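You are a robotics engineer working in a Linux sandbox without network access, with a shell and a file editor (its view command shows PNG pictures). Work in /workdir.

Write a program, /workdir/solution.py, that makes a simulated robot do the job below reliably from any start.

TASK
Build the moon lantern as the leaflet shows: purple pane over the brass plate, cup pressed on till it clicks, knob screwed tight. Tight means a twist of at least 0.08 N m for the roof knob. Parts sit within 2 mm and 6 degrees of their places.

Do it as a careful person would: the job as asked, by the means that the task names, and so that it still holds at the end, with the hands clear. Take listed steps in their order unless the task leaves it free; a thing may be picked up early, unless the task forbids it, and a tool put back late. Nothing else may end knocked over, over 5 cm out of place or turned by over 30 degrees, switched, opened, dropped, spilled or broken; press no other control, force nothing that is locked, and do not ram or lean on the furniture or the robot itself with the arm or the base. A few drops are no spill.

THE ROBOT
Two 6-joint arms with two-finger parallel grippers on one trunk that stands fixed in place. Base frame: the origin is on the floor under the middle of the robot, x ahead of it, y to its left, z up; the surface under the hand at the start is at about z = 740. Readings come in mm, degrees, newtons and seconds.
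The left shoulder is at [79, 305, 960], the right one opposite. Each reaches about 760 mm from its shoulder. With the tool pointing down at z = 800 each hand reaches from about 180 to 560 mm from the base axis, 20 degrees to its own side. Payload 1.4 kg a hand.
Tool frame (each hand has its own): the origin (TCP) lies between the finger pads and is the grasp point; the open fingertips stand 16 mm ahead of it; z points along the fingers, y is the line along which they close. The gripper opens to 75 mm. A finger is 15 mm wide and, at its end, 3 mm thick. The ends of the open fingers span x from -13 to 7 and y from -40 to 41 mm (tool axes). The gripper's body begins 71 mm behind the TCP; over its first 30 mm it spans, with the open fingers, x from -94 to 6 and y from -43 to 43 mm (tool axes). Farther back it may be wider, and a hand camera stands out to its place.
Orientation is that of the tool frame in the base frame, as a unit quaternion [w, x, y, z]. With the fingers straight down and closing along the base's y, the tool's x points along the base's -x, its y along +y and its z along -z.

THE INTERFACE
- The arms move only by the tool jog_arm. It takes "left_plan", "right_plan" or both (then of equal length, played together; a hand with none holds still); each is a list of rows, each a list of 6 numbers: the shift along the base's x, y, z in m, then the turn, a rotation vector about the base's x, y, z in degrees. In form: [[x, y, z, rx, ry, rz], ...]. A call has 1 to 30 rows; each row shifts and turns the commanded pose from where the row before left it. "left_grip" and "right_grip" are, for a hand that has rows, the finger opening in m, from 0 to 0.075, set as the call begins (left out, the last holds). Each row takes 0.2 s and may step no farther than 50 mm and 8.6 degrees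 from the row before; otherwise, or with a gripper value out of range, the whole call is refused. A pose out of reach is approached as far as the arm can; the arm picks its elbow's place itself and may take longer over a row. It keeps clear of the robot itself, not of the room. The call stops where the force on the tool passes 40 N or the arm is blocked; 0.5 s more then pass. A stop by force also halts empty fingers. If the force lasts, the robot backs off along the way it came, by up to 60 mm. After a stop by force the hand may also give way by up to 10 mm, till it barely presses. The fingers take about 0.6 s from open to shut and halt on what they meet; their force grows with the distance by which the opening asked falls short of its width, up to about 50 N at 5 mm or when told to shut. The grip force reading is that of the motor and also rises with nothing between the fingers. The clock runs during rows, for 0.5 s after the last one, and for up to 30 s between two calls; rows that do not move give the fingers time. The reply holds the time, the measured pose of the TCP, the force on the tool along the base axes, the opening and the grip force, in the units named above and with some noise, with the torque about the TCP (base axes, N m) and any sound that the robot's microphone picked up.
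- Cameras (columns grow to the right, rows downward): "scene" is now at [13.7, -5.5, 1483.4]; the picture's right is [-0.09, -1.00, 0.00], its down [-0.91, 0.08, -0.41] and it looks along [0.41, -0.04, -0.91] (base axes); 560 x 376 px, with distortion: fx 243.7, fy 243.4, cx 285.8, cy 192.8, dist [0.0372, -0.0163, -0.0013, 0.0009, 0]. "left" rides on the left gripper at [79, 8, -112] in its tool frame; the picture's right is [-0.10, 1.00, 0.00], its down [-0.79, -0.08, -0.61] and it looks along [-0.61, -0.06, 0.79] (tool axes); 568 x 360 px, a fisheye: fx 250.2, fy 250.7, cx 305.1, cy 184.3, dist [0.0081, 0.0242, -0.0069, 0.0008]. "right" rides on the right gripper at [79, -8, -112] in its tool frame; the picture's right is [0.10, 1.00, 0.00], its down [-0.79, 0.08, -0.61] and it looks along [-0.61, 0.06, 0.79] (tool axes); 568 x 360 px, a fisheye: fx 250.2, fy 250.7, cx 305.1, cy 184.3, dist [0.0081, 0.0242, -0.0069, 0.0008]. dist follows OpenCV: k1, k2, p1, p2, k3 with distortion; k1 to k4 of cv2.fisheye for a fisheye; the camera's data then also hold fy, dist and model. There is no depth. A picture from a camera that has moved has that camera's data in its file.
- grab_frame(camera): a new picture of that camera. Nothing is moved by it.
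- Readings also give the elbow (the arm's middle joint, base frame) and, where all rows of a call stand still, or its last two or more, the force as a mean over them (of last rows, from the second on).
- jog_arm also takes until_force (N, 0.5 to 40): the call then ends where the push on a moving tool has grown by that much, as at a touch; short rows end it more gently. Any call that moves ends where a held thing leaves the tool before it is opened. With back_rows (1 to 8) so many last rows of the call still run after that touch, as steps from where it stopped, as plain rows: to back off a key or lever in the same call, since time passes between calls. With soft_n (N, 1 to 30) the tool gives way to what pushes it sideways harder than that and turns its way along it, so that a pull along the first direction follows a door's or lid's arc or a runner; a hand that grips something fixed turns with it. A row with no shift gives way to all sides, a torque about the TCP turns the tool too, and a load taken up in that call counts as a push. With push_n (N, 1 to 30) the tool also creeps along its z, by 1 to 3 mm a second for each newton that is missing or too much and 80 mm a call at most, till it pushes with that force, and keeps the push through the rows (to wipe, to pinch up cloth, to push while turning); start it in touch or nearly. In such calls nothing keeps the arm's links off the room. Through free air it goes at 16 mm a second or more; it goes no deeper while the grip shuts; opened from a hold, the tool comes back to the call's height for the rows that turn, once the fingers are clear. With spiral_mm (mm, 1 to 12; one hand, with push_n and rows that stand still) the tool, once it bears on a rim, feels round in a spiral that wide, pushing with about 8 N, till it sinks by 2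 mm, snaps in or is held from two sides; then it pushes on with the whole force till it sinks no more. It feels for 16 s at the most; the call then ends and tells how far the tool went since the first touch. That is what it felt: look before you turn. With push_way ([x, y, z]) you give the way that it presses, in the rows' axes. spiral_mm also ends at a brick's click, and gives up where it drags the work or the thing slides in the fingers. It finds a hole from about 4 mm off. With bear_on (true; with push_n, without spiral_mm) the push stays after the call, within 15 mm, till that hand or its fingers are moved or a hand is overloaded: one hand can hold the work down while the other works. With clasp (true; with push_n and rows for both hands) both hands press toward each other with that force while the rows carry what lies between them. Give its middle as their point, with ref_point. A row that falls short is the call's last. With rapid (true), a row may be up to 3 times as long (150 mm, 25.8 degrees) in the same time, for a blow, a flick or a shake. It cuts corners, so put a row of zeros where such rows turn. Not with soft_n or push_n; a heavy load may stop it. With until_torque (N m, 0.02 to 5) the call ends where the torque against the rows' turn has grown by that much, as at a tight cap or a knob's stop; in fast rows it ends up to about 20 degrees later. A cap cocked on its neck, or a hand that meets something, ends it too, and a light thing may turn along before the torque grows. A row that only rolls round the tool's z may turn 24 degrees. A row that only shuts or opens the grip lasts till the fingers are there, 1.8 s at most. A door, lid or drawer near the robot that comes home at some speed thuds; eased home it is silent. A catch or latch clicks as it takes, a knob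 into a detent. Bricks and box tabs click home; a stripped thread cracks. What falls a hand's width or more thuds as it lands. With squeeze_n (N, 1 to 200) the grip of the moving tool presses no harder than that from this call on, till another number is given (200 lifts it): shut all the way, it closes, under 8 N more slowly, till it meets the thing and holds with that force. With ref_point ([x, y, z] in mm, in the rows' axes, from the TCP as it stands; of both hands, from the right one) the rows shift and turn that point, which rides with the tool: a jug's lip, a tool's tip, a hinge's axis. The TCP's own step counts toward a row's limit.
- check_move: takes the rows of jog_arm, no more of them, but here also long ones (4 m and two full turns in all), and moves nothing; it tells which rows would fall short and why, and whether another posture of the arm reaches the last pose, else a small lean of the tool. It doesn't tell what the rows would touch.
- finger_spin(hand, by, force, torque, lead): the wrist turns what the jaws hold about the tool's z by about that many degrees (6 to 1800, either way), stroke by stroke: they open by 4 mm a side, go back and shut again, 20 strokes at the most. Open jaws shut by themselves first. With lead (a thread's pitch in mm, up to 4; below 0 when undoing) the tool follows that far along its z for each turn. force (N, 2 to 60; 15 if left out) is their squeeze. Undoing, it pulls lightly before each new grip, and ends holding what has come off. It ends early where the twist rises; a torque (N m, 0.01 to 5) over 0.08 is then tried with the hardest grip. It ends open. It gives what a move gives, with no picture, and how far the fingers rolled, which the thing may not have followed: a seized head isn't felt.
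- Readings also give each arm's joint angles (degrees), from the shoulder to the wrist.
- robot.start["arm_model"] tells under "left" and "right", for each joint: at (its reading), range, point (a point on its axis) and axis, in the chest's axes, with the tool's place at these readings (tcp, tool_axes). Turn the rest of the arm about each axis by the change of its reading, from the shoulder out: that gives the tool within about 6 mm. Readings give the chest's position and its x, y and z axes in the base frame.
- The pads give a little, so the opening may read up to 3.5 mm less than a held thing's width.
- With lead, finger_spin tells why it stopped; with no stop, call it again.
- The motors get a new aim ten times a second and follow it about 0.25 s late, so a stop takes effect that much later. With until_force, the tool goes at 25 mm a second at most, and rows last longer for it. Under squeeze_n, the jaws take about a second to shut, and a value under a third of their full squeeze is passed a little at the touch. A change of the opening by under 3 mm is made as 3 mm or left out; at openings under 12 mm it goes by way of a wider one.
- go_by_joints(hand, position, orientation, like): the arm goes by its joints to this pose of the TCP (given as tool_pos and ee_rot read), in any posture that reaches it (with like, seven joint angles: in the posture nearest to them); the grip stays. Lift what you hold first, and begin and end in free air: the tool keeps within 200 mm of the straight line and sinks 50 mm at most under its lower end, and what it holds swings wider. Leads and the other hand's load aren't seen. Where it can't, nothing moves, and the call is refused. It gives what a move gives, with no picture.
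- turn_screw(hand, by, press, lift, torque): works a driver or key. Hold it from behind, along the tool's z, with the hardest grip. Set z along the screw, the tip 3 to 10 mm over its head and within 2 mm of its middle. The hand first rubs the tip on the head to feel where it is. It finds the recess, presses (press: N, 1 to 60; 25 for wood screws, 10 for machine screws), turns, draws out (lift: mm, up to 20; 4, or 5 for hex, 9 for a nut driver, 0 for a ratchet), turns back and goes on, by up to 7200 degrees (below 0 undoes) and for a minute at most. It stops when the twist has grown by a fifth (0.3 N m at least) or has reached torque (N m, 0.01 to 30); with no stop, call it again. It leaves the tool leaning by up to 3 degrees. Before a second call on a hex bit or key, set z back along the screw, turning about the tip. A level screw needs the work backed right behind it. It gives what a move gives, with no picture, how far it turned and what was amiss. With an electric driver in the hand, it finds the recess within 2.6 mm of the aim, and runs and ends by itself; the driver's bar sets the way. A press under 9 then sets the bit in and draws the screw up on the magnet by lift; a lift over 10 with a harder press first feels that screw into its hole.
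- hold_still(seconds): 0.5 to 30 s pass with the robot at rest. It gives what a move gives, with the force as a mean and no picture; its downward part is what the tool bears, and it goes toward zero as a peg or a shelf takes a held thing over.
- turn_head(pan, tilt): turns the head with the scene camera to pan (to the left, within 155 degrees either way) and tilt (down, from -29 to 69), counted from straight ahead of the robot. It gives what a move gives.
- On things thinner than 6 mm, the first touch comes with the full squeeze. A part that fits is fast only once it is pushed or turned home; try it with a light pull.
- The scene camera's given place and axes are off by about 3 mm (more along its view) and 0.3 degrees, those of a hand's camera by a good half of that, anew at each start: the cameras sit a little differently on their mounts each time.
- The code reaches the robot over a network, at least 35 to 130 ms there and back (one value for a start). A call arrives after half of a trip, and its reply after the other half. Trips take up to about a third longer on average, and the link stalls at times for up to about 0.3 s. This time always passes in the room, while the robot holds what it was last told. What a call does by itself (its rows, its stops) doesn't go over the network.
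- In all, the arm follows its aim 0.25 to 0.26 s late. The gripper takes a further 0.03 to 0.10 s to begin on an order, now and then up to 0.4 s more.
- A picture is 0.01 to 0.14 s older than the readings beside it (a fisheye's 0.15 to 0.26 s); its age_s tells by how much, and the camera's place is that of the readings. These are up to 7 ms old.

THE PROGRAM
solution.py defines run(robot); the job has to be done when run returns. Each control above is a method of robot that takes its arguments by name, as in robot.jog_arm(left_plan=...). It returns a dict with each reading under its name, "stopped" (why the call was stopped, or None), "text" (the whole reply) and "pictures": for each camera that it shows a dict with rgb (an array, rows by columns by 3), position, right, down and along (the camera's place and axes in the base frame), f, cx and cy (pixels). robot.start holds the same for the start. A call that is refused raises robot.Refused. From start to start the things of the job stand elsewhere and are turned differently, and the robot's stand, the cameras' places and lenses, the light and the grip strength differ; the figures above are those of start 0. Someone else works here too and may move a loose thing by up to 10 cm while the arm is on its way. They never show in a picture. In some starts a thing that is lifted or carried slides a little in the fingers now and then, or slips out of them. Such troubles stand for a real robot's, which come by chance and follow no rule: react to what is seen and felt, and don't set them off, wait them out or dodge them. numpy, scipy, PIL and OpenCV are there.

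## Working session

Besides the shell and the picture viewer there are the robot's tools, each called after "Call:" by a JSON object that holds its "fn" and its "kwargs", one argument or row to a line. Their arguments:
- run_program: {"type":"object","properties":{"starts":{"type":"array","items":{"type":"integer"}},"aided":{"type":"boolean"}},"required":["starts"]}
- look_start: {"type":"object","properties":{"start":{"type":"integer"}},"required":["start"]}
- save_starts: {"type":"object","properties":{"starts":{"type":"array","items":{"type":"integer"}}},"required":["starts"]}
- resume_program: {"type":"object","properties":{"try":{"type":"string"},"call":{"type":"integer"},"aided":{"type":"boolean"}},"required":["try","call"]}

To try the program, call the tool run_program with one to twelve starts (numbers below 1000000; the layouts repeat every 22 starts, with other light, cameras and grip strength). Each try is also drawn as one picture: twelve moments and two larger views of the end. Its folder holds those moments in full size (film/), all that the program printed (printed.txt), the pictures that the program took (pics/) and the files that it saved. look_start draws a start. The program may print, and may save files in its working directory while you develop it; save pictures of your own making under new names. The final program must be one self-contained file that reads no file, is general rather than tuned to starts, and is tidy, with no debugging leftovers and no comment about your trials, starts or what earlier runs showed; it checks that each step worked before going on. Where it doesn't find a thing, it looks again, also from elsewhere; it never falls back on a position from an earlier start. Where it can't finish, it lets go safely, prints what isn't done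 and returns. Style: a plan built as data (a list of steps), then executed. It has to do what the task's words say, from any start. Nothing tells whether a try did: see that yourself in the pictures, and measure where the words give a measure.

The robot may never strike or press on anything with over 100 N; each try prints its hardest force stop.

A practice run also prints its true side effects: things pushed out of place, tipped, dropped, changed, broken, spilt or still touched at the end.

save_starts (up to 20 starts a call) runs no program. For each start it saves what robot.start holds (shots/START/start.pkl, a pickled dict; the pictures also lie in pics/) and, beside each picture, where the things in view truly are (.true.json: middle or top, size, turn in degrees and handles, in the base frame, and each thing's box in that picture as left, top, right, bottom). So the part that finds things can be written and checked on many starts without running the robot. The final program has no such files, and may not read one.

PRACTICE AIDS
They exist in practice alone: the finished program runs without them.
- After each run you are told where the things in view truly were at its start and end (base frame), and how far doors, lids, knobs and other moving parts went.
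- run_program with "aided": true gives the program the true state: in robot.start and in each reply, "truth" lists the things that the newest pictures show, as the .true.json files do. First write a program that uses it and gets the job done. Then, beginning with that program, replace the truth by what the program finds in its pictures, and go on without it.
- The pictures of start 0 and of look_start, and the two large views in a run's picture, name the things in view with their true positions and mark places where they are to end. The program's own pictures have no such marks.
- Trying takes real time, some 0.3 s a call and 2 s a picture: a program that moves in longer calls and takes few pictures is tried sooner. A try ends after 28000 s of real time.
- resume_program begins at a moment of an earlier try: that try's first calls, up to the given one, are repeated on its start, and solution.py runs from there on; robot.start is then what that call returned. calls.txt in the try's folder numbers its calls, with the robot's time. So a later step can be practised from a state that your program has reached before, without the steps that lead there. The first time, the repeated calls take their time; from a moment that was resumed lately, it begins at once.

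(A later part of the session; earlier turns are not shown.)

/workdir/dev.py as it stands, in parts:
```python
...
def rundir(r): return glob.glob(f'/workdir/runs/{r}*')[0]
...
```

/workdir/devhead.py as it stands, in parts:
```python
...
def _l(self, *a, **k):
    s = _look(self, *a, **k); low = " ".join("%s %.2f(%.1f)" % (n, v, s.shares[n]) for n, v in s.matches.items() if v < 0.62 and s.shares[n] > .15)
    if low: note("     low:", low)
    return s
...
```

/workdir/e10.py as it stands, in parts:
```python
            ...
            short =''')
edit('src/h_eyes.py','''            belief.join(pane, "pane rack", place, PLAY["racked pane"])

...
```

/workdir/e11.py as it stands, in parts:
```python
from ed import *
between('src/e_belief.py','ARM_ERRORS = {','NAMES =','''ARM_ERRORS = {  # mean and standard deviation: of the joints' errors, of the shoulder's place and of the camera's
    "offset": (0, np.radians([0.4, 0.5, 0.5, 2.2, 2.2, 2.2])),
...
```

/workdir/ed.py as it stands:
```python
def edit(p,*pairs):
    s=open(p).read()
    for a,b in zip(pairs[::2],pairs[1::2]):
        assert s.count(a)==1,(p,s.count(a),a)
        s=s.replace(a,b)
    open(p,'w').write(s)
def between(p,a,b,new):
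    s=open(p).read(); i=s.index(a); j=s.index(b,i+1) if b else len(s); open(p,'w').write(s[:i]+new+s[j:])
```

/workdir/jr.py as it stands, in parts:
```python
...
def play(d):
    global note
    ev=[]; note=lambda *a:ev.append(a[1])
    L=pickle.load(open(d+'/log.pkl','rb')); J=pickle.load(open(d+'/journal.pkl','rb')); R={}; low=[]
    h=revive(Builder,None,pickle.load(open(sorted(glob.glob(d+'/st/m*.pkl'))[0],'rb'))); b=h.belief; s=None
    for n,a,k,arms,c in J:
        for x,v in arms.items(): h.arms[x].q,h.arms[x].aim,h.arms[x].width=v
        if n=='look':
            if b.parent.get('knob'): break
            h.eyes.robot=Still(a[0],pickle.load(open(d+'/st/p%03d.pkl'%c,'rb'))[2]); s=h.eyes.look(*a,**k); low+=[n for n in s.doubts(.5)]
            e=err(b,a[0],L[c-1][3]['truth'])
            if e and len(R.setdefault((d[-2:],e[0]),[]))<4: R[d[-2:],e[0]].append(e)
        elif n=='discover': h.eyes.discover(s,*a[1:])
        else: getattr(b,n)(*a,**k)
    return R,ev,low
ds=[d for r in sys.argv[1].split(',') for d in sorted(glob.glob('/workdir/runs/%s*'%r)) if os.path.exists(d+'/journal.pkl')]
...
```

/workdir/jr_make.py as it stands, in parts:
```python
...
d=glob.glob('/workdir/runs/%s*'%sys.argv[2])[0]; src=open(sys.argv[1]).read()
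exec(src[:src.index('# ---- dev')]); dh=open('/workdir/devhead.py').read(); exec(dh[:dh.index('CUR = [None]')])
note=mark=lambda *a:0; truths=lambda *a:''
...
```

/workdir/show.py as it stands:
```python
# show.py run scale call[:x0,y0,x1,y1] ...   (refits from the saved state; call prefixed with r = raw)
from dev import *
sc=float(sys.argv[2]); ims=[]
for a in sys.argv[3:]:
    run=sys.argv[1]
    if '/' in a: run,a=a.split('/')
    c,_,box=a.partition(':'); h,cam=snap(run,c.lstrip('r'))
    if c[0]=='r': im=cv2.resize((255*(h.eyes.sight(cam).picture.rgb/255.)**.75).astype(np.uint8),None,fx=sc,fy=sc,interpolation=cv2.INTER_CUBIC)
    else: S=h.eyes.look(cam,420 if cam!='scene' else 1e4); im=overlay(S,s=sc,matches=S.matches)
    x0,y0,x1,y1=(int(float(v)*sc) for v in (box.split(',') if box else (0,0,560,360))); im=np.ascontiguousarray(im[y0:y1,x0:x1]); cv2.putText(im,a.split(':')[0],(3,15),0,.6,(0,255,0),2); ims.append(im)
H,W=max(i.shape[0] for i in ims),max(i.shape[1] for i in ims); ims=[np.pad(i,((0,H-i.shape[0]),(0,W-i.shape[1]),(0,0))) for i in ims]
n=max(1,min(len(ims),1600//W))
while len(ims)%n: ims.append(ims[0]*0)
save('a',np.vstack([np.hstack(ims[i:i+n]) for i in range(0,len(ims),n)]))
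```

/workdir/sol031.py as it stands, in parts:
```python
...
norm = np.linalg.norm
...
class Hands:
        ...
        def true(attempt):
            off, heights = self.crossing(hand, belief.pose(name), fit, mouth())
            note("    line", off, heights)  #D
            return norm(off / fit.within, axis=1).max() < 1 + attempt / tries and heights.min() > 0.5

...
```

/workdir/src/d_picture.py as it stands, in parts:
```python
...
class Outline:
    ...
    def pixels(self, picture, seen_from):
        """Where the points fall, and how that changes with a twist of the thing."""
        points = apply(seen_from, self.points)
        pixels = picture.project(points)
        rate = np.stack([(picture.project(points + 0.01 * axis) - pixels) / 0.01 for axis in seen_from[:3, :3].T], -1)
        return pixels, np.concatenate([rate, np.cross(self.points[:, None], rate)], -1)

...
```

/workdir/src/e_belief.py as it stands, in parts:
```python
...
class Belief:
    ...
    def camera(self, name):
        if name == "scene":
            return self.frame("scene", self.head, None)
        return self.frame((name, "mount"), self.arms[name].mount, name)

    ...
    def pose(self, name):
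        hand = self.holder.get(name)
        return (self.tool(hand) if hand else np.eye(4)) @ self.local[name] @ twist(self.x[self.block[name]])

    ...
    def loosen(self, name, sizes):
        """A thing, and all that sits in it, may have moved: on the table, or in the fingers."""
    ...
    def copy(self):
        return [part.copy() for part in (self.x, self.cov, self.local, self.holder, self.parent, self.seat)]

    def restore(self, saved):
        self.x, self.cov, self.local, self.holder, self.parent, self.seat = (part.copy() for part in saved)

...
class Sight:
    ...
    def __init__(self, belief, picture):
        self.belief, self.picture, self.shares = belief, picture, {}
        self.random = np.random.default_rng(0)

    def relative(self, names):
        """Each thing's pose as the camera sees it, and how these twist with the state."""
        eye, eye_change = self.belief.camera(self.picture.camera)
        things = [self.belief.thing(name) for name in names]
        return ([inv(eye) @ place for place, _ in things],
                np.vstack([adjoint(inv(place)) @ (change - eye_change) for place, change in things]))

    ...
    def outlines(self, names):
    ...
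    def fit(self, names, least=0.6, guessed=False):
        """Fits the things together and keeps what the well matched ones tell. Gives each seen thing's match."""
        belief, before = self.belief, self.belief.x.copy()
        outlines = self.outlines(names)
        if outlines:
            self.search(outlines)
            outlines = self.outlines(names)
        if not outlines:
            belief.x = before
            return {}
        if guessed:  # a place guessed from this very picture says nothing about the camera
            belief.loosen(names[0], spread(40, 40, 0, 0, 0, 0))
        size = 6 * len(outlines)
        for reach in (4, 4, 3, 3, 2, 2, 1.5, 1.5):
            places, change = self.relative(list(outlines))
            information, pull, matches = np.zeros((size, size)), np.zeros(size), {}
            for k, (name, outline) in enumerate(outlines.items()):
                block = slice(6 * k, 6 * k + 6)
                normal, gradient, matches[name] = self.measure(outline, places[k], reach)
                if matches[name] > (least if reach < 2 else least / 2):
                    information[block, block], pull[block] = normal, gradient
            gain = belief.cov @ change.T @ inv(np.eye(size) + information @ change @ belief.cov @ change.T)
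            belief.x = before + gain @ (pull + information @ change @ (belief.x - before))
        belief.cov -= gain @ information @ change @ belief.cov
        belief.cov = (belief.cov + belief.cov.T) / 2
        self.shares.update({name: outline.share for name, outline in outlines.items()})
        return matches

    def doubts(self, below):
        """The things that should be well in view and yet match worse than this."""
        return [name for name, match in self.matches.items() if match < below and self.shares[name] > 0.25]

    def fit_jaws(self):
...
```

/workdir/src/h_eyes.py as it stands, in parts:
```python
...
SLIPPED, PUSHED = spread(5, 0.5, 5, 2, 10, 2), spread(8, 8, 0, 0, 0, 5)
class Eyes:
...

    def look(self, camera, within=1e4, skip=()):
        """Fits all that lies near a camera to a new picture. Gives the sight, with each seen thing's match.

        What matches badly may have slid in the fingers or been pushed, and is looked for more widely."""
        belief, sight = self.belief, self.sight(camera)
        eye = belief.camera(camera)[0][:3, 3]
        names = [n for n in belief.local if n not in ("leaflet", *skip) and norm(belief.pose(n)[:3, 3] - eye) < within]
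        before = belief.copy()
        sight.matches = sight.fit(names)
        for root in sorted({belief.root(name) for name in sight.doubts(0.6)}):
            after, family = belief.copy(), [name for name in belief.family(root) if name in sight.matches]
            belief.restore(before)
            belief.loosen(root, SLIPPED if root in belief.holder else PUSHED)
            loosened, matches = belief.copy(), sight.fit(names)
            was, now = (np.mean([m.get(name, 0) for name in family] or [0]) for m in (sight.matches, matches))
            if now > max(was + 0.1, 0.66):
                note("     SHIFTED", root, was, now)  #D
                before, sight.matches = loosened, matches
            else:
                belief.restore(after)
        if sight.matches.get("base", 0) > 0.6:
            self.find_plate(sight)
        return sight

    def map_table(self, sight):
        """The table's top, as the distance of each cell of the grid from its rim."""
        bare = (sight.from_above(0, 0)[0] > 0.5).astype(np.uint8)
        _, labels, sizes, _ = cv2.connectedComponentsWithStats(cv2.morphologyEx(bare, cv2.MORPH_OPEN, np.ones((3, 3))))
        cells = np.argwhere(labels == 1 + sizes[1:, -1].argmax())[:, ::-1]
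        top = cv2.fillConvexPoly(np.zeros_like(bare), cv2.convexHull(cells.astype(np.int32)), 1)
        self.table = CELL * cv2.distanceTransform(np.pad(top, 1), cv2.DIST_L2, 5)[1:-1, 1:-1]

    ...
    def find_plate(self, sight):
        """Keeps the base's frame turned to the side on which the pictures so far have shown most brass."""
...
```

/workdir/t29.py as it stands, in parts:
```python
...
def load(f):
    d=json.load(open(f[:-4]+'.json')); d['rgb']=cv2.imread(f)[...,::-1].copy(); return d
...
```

```bash
cd /workdir && B=225,40,385,200; python show.py 031_start33 3.2 r030:$B 030:$B r078:$B 031_start41/r076:$B 031_start41/076:$B 031_start36/097:$B 2>&1 | tail -2 || true; ls runs/031_start33/st | grep p07; ls runs/031_start41/st | grep p07; ls runs/031_start36/st | grep p09
```

```text
p071.pkl
p074.pkl
p076.pkl
p078.pkl
p072.pkl
p074.pkl
p076.pkl
p090.pkl
p093.pkl
p095.pkl
p097.pkl
```

View /workdir/v/a.png

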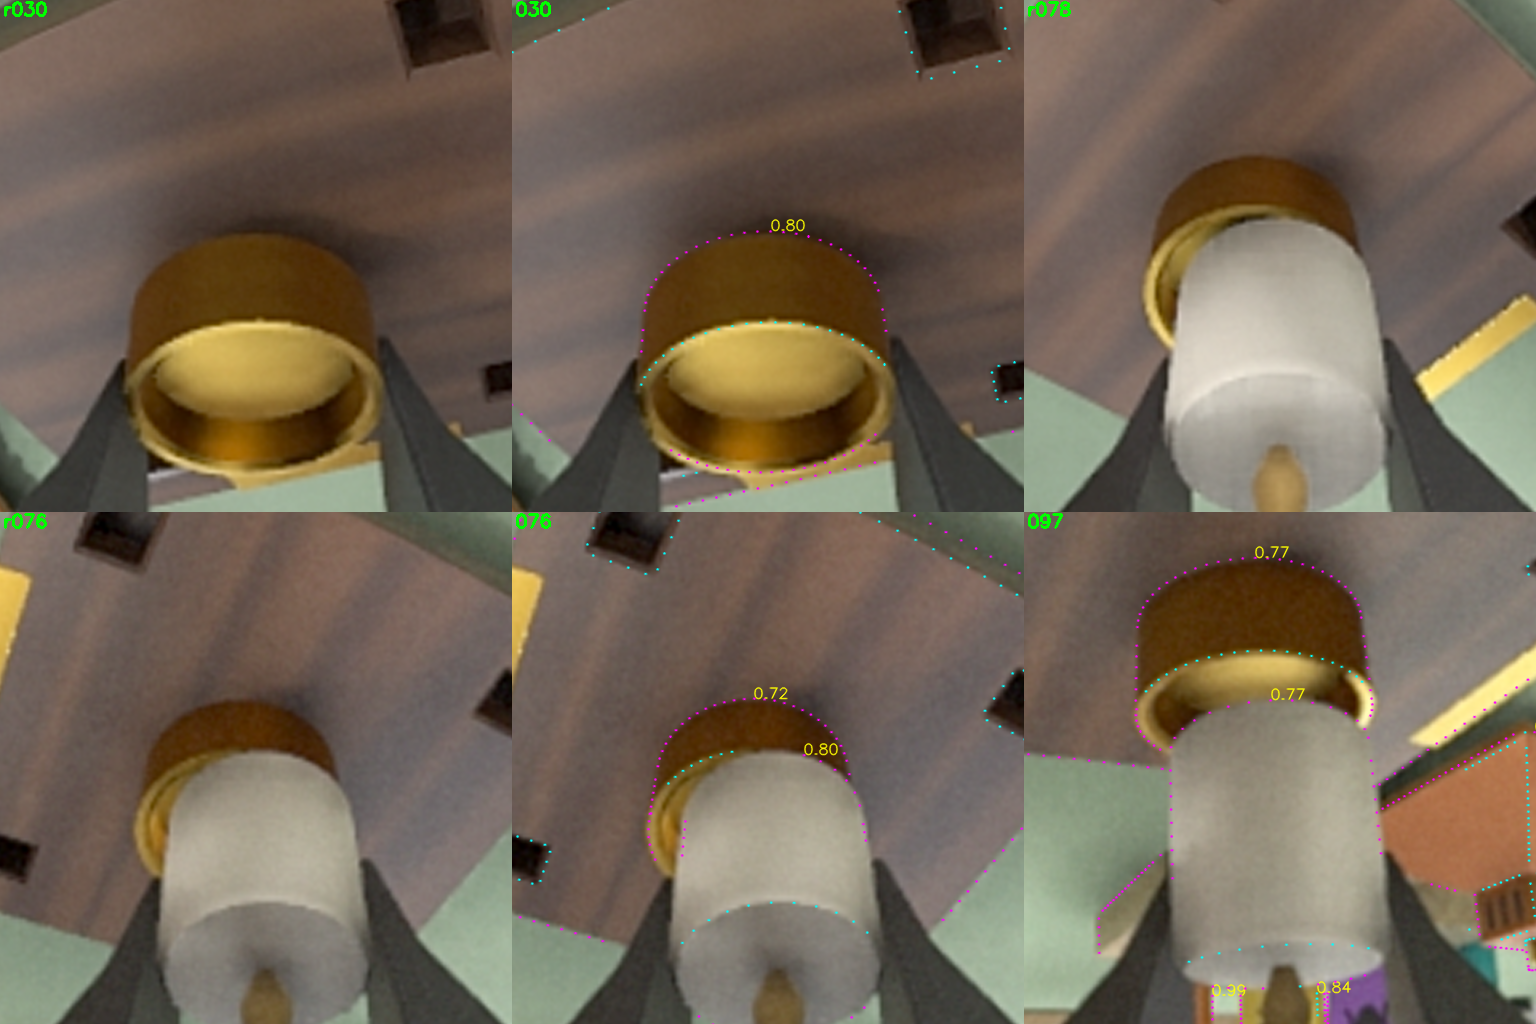

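```bash
cd /workdir && P='        hand = self.holder.get(name)
        about = self.tool(hand) if hand else shift(*self.middle'; P2='        sizes = sizes * (0.15 if abs(sizes[4] - 0.0349) < 1e-3 else 1)\n        hand = self.holder.get(name)\n        about = self.tool(hand) if hand else shift(*self.middle'; python jr.py 031 "$P=>$P2" 1 | cut -c1-200; python jr.py 031 "$P=>$P2;;coarse * 0.25 * pixel=>coarse * 0.6 * pixel" 1 | cut -c1-200
```

```text
cup mean [ 0.3  0.1 -0.5 -1.6] sd [0.8 0.3 0.7 2.1] | 33/20:-1.2,-1.9 36/11:0.0,-0.8 37/22:1.1,-0.1 38/19:0.1,-0.3 41/12:0.6,-0.2 42/22:0.9,0.0
candle mean [-0.1 -0.   0.6 -1.1] sd [0.8 0.3 0.8 0.7] | 33/12:-0.1,0.1 36/41:-1.0,1.7 37/22:-0.9,0.9 38/22:-0.1,1.2 41/12:1.5,-0.5 42/12:0.2,0.2
crown mean [-0.3  0.1  0.1 -0. ] sd [0.4 0.3 0.3 0.1] | 37/19:-0.7,0.4 41/10:0.2,-0.3 42/10:-0.2,0.1
roof mean [ 0.7 -0.   0.6 -0.1] sd [0.5 0.2 0.2 0.2] | 37/9:0.5,0.6 41/20:1.4,0.3 42/9:0.3,0.9
knob mean [1.  0.  0.1 0.6] sd [0.5 0.3 0.2 1.5] | 37/73:0.7,0.2 41/58:1.7,-0.2 42/86:0.7,0.1
post mean [-0.1  0.   0.3 -0.4] sd [0.4 0.4 0.4 0.7] | 36/9:-0.2,1.1 36/9:-0.5,0.7 36/9:-0.0,0.8 36/9:-0.1,0.5 37/19:-0.7,0.4 37/18:-0.4,-0.4 37/9:-0.3,-0.0 37/28:-0.1,0.6 38/19:-0.9,0.7 38/46:-0.4,0.
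pane mean [0.  0.3 0.5 0. ] sd [0.5 0.4 0.4 0.2] | 36/18:-0.6,1.1 36/17:-0.3,0.5 37/17:0.4,0.8 37/17:-0.9,0.9 37/17:0.4,-0.0 37/17:0.6,0.9 41/17:0.8,0.6 41/18:0.2,0.0 41/17:0.4,-0.4 41/17:0.4,0.0 42/2
shifted {'knob': 4, 'base': 1} low {'cup': 11, 'candle': 9, 'base': 14, 'pane rack': 13, 'post 4': 4, 'orange': 3, 'post 3': 3}
cup mean [ 0.   0.1 -0.3 -1.5] sd [0.7 0.3 0.8 2.1] | 33/20:-1.3,-1.9 36/11:-0.0,-0.8 37/22:0.8,0.3 38/19:-0.2,0.3 41/12:0.4,-0.0 42/22:0.6,0.4
candle mean [-0.2 -0.   0.6 -1.2] sd [0.7 0.3 0.7 0.7] | 33/12:0.1,-0.1 36/41:-0.6,1.6 37/22:-0.9,0.8 38/22:-0.4,1.2 41/12:1.2,-0.4 42/12:-0.3,0.5
crown mean [-0.3  0.1  0.1  0. ] sd [0.3 0.2 0.3 0.1] | 37/19:-0.7,0.5 41/10:0.1,-0.2 42/10:-0.2,0.1
roof mean [ 0.7 -0.   0.6 -0.1] sd [0.5 0.2 0.4 0.2] | 37/9:0.6,0.5 41/20:1.4,0.2 42/9:0.1,1.2
knob mean [ 0.9  0.   0.  -0.3] sd [0.6 0.4 0.1 0.3] | 37/73:0.3,0.0 41/58:1.7,-0.2 42/86:0.6,0.2
post mean [-0.1  0.1  0.3 -0.4] sd [0.4 0.3 0.4 0.7] | 36/9:-0.3,1.3 36/9:-0.6,0.9 36/9:0.1,0.7 36/9:-0.2,0.7 37/19:-0.6,0.3 37/18:-0.4,-0.2 37/9:-0.2,-0.1 37/28:-0.2,0.6 38/19:-0.8,0.7 38/46:-0.4,0.2
pane mean [-0.   0.3  0.5  0. ] sd [0.5 0.4 0.4 0.2] | 36/18:-0.5,1.1 36/17:-0.3,0.6 37/17:0.3,0.7 37/17:-1.1,0.9 37/17:0.3,0.1 37/17:0.5,0.9 41/17:0.7,0.5 41/18:0.1,0.0 41/17:0.3,-0.5 41/17:0.4,0.2 4
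shifted {'knob': 4} low {'cup': 11, 'knob': 2, 'candle': 10, 'base': 15, 'pane rack': 11, 'post 3': 4, 'post 4': 4, 'orange': 3}
```

```bash
cd /workdir && cat > t35.py <<'E'
from dev import *
for run,a in (x.split(':') for x in sys.argv[1:]):
    L=pickle.load(open(rundir(run)+'/log.pkl','rb')); prev=None
    for c,n,kw,r in L[int(a):]:
        if n!='jog_arm': continue
        hd='left' if 'left_plan' in kw else 'right'; T={t['name'].split()[-1]:t for t in r.get('truth',[])}
        j=r[hd+'_joint angles'][6]
        if r[hd+'_gripper_force']>8 or prev: print(c,'T' if 'until_torque' in kw else ' ','rows',len(kw[hd+'_plan']),'cmd %.1f'%sum(x[5] for x in kw[hd+'_plan']),'j6',j,'Tz',r[hd+'_ft_torque'][2],'Fz',r[hd+'_contact_force'][2],'w',r[hd+'_width'],[(T[k]['yaw'],T[k]['centre'][2]) for k in('knob','roof') if k in T],(r['stopped'] or '')[:18])
        prev=r[hd+'_gripper_force']>20 and 0
E
python t35.py 031_start42:543 031_start41:576 | tr -d "[],'" | sed -e 's/\.0)/)/g'
```

```text
544   rows 1 cmd 0.0 j6 -107.4 Tz -0.02 Fz -0.2 w 26.7 (19.0 941) (145.0 899) 
545 T rows 30 cmd -95.0 j6 -19.2 Tz 0.08 Fz -0.3 w 26.7 (-74.0 940) (144.0 899) 
546 T rows 30 cmd -93.2 j6 64.5 Tz 0.08 Fz 2.1 w 26.7 (-167.0 940) (144.0 899) 
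547 T rows 10 cmd -21.8 j6 87.8 Tz 0.04 Fz 0.0 w 26.7 (169.0 941) (144.0 899) 
548   rows 3 cmd 0.6 j6 87.7 Tz 0.0 Fz -0.9 w 26.7 (169.0 941) (144.0 899) 
552   rows 1 cmd 0.0 j6 59.1 Tz 0.0 Fz 0.4 w 26.8 (171.0 940) (145.0 899) 
553 T rows 26 cmd -30.3 j6 71.9 Tz 0.01 Fz -0.2 w 26.8 (157.0 940) (144.0 899) stopped in row 11 
554   rows 3 cmd 0.0 j6 71.9 Tz -0.05 Fz -0.3 w 26.8 (157.0 940) (144.0 899) 
558   rows 1 cmd 0.0 j6 58.8 Tz -0.03 Fz -0.3 w 27.0 (157.0 940) (145.0 899) 
559 T rows 27 cmd -30.0 j6 87.4 Tz 0.01 Fz 0.3 w 27.0 (128.0 940) (145.0 899) 
560   rows 3 cmd 0.5 j6 87.4 Tz -0.03 Fz 0.2 w 27.0 (128.0 940) (145.0 899) 
564   rows 1 cmd 0.0 j6 58.9 Tz 0.0 Fz 0.9 w 27.0 (128.0 940) (145.0 899) 
565 T rows 27 cmd -30.0 j6 77.7 Tz -0.03 Fz -0.3 w 27.0 (108.0 940) (143.0 899) stopped in row 18 
566   rows 3 cmd 0.0 j6 77.7 Tz 0.0 Fz -0.5 w 27.0 (108.0 940) (143.0 899) 
577   rows 1 cmd 0.0 j6 -34.3 Tz 0.0 Fz -0.3 w 27.0 (173.0 940) (179.0 899) 
578 T rows 27 cmd -29.9 j6 -8.0 Tz 0.08 Fz -0.5 w 27.0 (145.0 940) (179.0 899) 
579   rows 3 cmd 0.6 j6 -8.0 Tz 0.06 Fz 0.5 w 27.0 (145.0 940) (179.0 899) 
583   rows 1 cmd 0.0 j6 -34.2 Tz -0.03 Fz 0.4 w 26.9 (145.0 940) (179.0 899) 
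584 T rows 27 cmd -30.0 j6 -13.0 Tz 0.0 Fz -0.7 w 26.9 (122.0 940) (178.0 899) stopped in row 21 
585   rows 3 cmd 0.0 j6 -13.1 Tz -0.01 Fz 0.5 w 26.9 (122.0 940) (178.0 899) 
589   rows 1 cmd 0.0 j6 -35.1 Tz 0.04 Fz 1.0 w 26.6 (123.0 940) (179.0 899) 
590 T rows 26 cmd -30.4 j6 -29.8 Tz -0.02 Fz -0.6 w 26.6 (120.0 940) (178.0 899) stopped in row 8 (
591   rows 3 cmd 0.0 j6 -30.0 Tz -0.07 Fz 0.2 w 26.6 (120.0 940) (178.0 899) 
```

```bash
cd /workdir && python t35.py 031_start37:487 | tr -d "[],'" | sed -e 's/\.0)/)/g' | grep -v "rows 3 "; grep -h "stroke" runs/031_start37/notes.txt | awk '{print $3,$4,$5,$NF}' | tr '\n' '|'; python - <<'E'
import pickle,glob
for s in (37,41,42):
    print(s,pickle.load(open(sorted(glob.glob(f'/workdir/runs/031_start{s}/st/m*'))[-1],'rb'))['h']['turned'],end='; ')
E
```

```text
488 T rows 30 cmd -90.0 j6 58.3 Tz 0.11 Fz 2.7 w 26.2 (75.0 941) (173.0 899) 
489 T rows 13 cmd -28.7 j6 86.9 Tz 0.07 Fz 1.6 w 26.2 (45.0 940) (173.0 899) 
495   rows 1 cmd 0.0 j6 -106.5 Tz -0.06 Fz 0.5 w 26.2 (45.0 940) (173.0 899) 
496 T rows 30 cmd -91.3 j6 -22.1 Tz 0.07 Fz 0.6 w 26.2 (-43.0 940) (172.0 899) 
497 T rows 30 cmd -86.7 j6 54.9 Tz 0.06 Fz 1.4 w 26.2 (-130.0 940) (172.0 899) 
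498 T rows 13 cmd -32.1 j6 86.8 Tz 0.12 Fz 0.0 w 26.2 (-164.0 940) (173.0 899) 
503   rows 1 cmd 0.0 j6 59.0 Tz -0.09 Fz 0.0 w 26.6 (-164.0 940) (173.0 899) 
504 T rows 26 cmd -30.2 j6 63.3 Tz -0.06 Fz -0.5 w 26.6 (-168.0 940) (173.0 899) stopped in row 6 (
508   rows 1 cmd 0.0 j6 63.3 Tz -0.02 Fz 0.0 w 26.6 (-168.0 940) (173.0 899) 
509 T rows 23 cmd -25.9 j6 77.2 Tz -0.04 Fz 0.3 w 26.6 (177.0 940) (173.0 899) stopped in row 14 
22 0.05 0.34 knob(326,-134,945/-80/0)|22 0.01 0.25 knob(326,-133,945/73/0)|22 0.07 -0.04 knob(326,-133,944/-136/0)|22 0.06 -0.07 knob(325,-134,944/15/0)|22 0.13 0.06 knob(325,-134,943/166/0)|22 -0.11 0.11 knob(325,-133,943/160/0)|22 0.08 -0.06 knob(325,-133,942/-49/0)|22 0.07 -0.38 knob(325,-133,942/103/0)|22 0.06 -0.08 knob(324,-132,941/-106/0)|22 0.07 -0.01 knob(324,-133,940/45/0)|22 0.12 0.06 knob(324,-131,940/-164/1)|4 -0.06 0.31 knob(325,-133,940/-168/0)|4 -0.04 0.03 knob(325,-135,940/177/1)|37 2130.0; 41 2180.0; 42 2160.0; 
```

```bash
cd /workdir
python - <<'E'
from ed import *
# ---- belief / sight
edit('src/e_belief.py','coarse * 0.25 * pixel','coarse * 0.5 * pixel',
'self.belief, self.picture, self.shares = belief, picture, {}','self.belief, self.picture, self.seen, self.matches = belief, picture, {}, {}',
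'''        self.shares.update({name: outline.share for name, outline in outlines.items()})
        return matches

    def doubts(self, below):
        """The things that should be well in view and yet match worse than this."""
        return [name for name, match in self.matches.items() if match < below and self.shares[name] > 0.25]
''','''        self.seen.update(outlines)
        return matches

    def agreement(self, name, matches=None):
        """How well a thing and its contents match, taken together; None if too little of them is in view."""
        matches = self.matches if matches is None else matches
        family = [member for member in self.belief.family(name) if member in matches]
        if any(self.seen[member].share > 0.25 for member in family):
            return np.average([matches[member] for member in family], weights=[self.seen[member].rim.sum() for member in family])

    def edge_spots(self, name, outline):
        """How far across itself each point of an outline lies in the picture."""
        return (outline.pixels(self.picture, self.relative([name])[0][0])[0] * outline.normals).sum(1)
''')
between('src/h_eyes.py','    def look(self','    def map_table','''    def look(self, camera, within=1e4, skip=()):
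        """Fits all that lies near a camera to a new picture. Gives the sight, with each seen thing's match.

        What is held may have slid and what matches badly may have been pushed: these are also looked for more widely."""
        belief, sight = self.belief, self.sight(camera)
        eye = belief.camera(camera)[0][:3, 3]
        names = [n for n in belief.local if n not in ("leaflet", *skip) and norm(belief.pose(n)[:3, 3] - eye) < within]
        before = belief.copy()
        sight.matches = sight.fit(names)
        for root in sorted({belief.root(name) for name in sight.matches}):
            was, held = sight.agreement(root), belief.holder.get(root) == camera and root in sight.matches
            if was is None or was > 0.6 and not held:
                continue
            after, outline = belief.copy(), sight.seen.get(root)
            spots = sight.edge_spots(root, outline) if held else None
            belief.restore(before)
            belief.loosen(root, SLIPPED if root in belief.holder else PUSHED)
            loosened, matches = belief.copy(), sight.fit(names)
            now = sight.agreement(root, matches) or 0
            slid = held and np.percentile(np.abs(sight.edge_spots(root, outline) - spots), 94) > 1.3
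            if held: note("     held", root, was, now, float(np.percentile(np.abs(sight.edge_spots(root, outline) - spots), 94)))  #D
            if now > max(was + (0.01 if slid else 0.1), 0.66):
                note("     SHIFTED", root, was, now)  #D
                before, sight.matches = loosened, matches
            else:
                belief.restore(after)
        if sight.matches.get("base", 0) > 0.6:
            self.find_plate(sight)
        return sight

''')
edit('devhead.py','s.shares[n]) for n, v in s.matches.items() if v < 0.62 and s.shares[n] > .15','s.seen[n].share) for n, v in s.matches.items() if v < 0.45 and s.seen[n].share > .25')
edit('jr.py',"ev=[]; note=lambda *a:ev.append(a[1])","ev=[]; HL=[]\n    def note(*a):\n        if 'held' in a[0]: HL.append((d[-2:],c,*a[1:]))\n        else: ev.append(a[1]+(' %s/%d'%(d[-2:],c) if a[1] in b.holder else ''))",
"low+=[n for n in s.doubts(.5)]","low+=[n for n in s.matches if n not in b.parent and (s.agreement(n) or 1)<.55]",
"        else: getattr(b,n)(*a,**k)\n    return R,ev,low","        elif n=='loosen' and abs(a[1][4]-.0349)<1e-3: b.loosen(a[0],a[1]*.15)\n        else: getattr(b,n)(*a,**k)\n    pickle.dump(HL,open(d+'/held.pkl','wb'))\n    return R,ev,low")
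E
time python jr.py 031 ''; python - <<'E'
import pickle,glob,numpy as np
H=[x for f in glob.glob('/workdir/runs/031*/held.pkl') for x in pickle.load(open(f,'rb'))]
for k in ('cup','base','candle','post','purple','orange','yellow','teal','crown','roof','knob'):
    A=np.array([x[3:] for x in H if x[2].startswith(k)]); print(k,len(A),'was min %.2f'%A[:,0].min(),'gain p50/max %.3f %.3f'%(np.median(A[:,1]-A[:,0]),(A[:,1]-A[:,0]).max()),'px',np.percentile(A[:,2],[50,90,100]).round(1))
E
```

```text
cup 0.9±0.6 0.2±0.3 -1.3±1.5 -0.7±2.1 | candle -0.8±2.4 0.0±0.3 0.2±0.8 2.6±5.7 | crown -0.3±0.4 0.1±0.2 0.2±0.2 0.0±0.1 | roof 0.7±0.5 -0.0±0.3 0.6±0.3 -0.1±0.2 | knob 0.9±0.6 0.0±0.4 0.0±0.1 0.2±0.8 | post -0.3±0.7 0.0±0.3 0.2±0.7 -0.2±1.0 | pane 0.3±2.2 0.3±0.5 1.4±2.0 0.9±2.8 | shifted {'cup 42/27': 1, 'candle 42/68': 1, 'knob': 3, 'post 2 42/134': 1, 'post 3 42/154': 1, 'knob 42/439': 1, 'knob 42/441': 1, 'cup 41/26': 1, 'candle 41/80': 1, 'post 1 41/110': 1, 'teal 41/320': 1, 'teal 41/323': 1, 'cup 37/28': 1, 'candle 37/67': 1, 'post 2 37/122': 1, 'orange 37/231': 1, 'orange 37/234': 1, 'teal 37/294': 1, 'cup 36/44': 1, 'post 2 36/206': 1, 'post 4 36/245': 1, 'post 4 36/247': 1, 'base': 1, 'cup 38/26': 1, 'cup 38/32': 1, 'candle 38/80': 1, 'cup 33/26': 1, 'candle 33/76': 1} low {'base': 4, 'candle': 2}
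cup 24 was min 0.76 gain p50/max 0.009 0.094 px [1.8 2.9 3.2]
base 12 was min 0.69 gain p50/max 0.004 0.020 px [0.2 0.5 2.4]
candle 38 was min 0.58 gain p50/max 0.003 0.086 px [ 0.5  6.2 15.5]
post 99 was min 0.71 gain p50/max -0.004 0.040 px [ 3.2 11.3 35.9]
purple 20 was min 0.84 gain p50/max -0.002 0.018 px [0.3 1.3 3.7]
orange 18 was min 0.80 gain p50/max 0.005 0.170 px [0.3 1.2 1.5]
yellow 13 was min 0.82 gain p50/max 0.006 0.031 px [0.3 0.5 0.6]
teal 11 was min 0.73 gain p50/max 0.001 0.118 px [0.8 3.8 3.8]
crown 12 was min 0.75 gain p50/max 0.003 0.008 px [0.1 0.2 9.2]
roof 13 was min 0.87 gain p50/max 0.001 0.019 px [0.2 0.3 0.4]
knob 16 was min 0.36 gain p50/max 0.007 0.501 px [0.3 2.  5.2]
real	2m8.744s
user	3m52.448s
sys	0m3.106s
```

```bash
cd /workdir && ls && wc -l src/*.py
```

```text
a1.pkl
a1.py
a2.pkl
a2.py
a3.py
a4.py
a5.py
a6.py
a7.py
a8.py
bak
crop.py
dev.py
devhead.py
e10.py
e11.py
e6.py
e7.py
e8.py
e9.py
ed.py
explib.py
fr.py
fr2.py
fr3.py
fr4.py
jl.py
jr.py
jr_make.py
kin.py
lay.py
lg.py
mk.py
mont.py
o1.txt
o2.txt
pics
rs.sh
runs
shots
show.py
sol031.py
solution.py
src
st
start0
t1.py
t10.py
t11.py
t12.py
t13.py
t14.py
t15.py
t16.py
t17.py
t18.py
t19.py
t2.pkl
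t2.py
t20.py
t21.py
t22.py
t23.py
t24.py
t25.py
t26.py
t27.py
t28.py
t29.py
t3.py
t30.py
t31.py
t32.py
t33.py
t34.py
t35.py
t4.py
t5.py
t6.pkl
t6.py
t7.pkl
t7.py
t8.py
t9.py
v
vis0.py
vis1.py
x1.py
x2.py
x3.py
x4.py
x5.py
x6.py
x7.py
x8.py
x9.py
xlib.py
   206 src/a_geom.py
    78 src/b_kin.py
   170 src/c_parts.py
   159 src/d_picture.py
   476 src/e_belief.py
   111 src/f_arm.py
   380 src/g_plan.py
    87 src/h_eyes.py
   305 src/i_skills.py
   296 src/j_build.py
  2268 total
```

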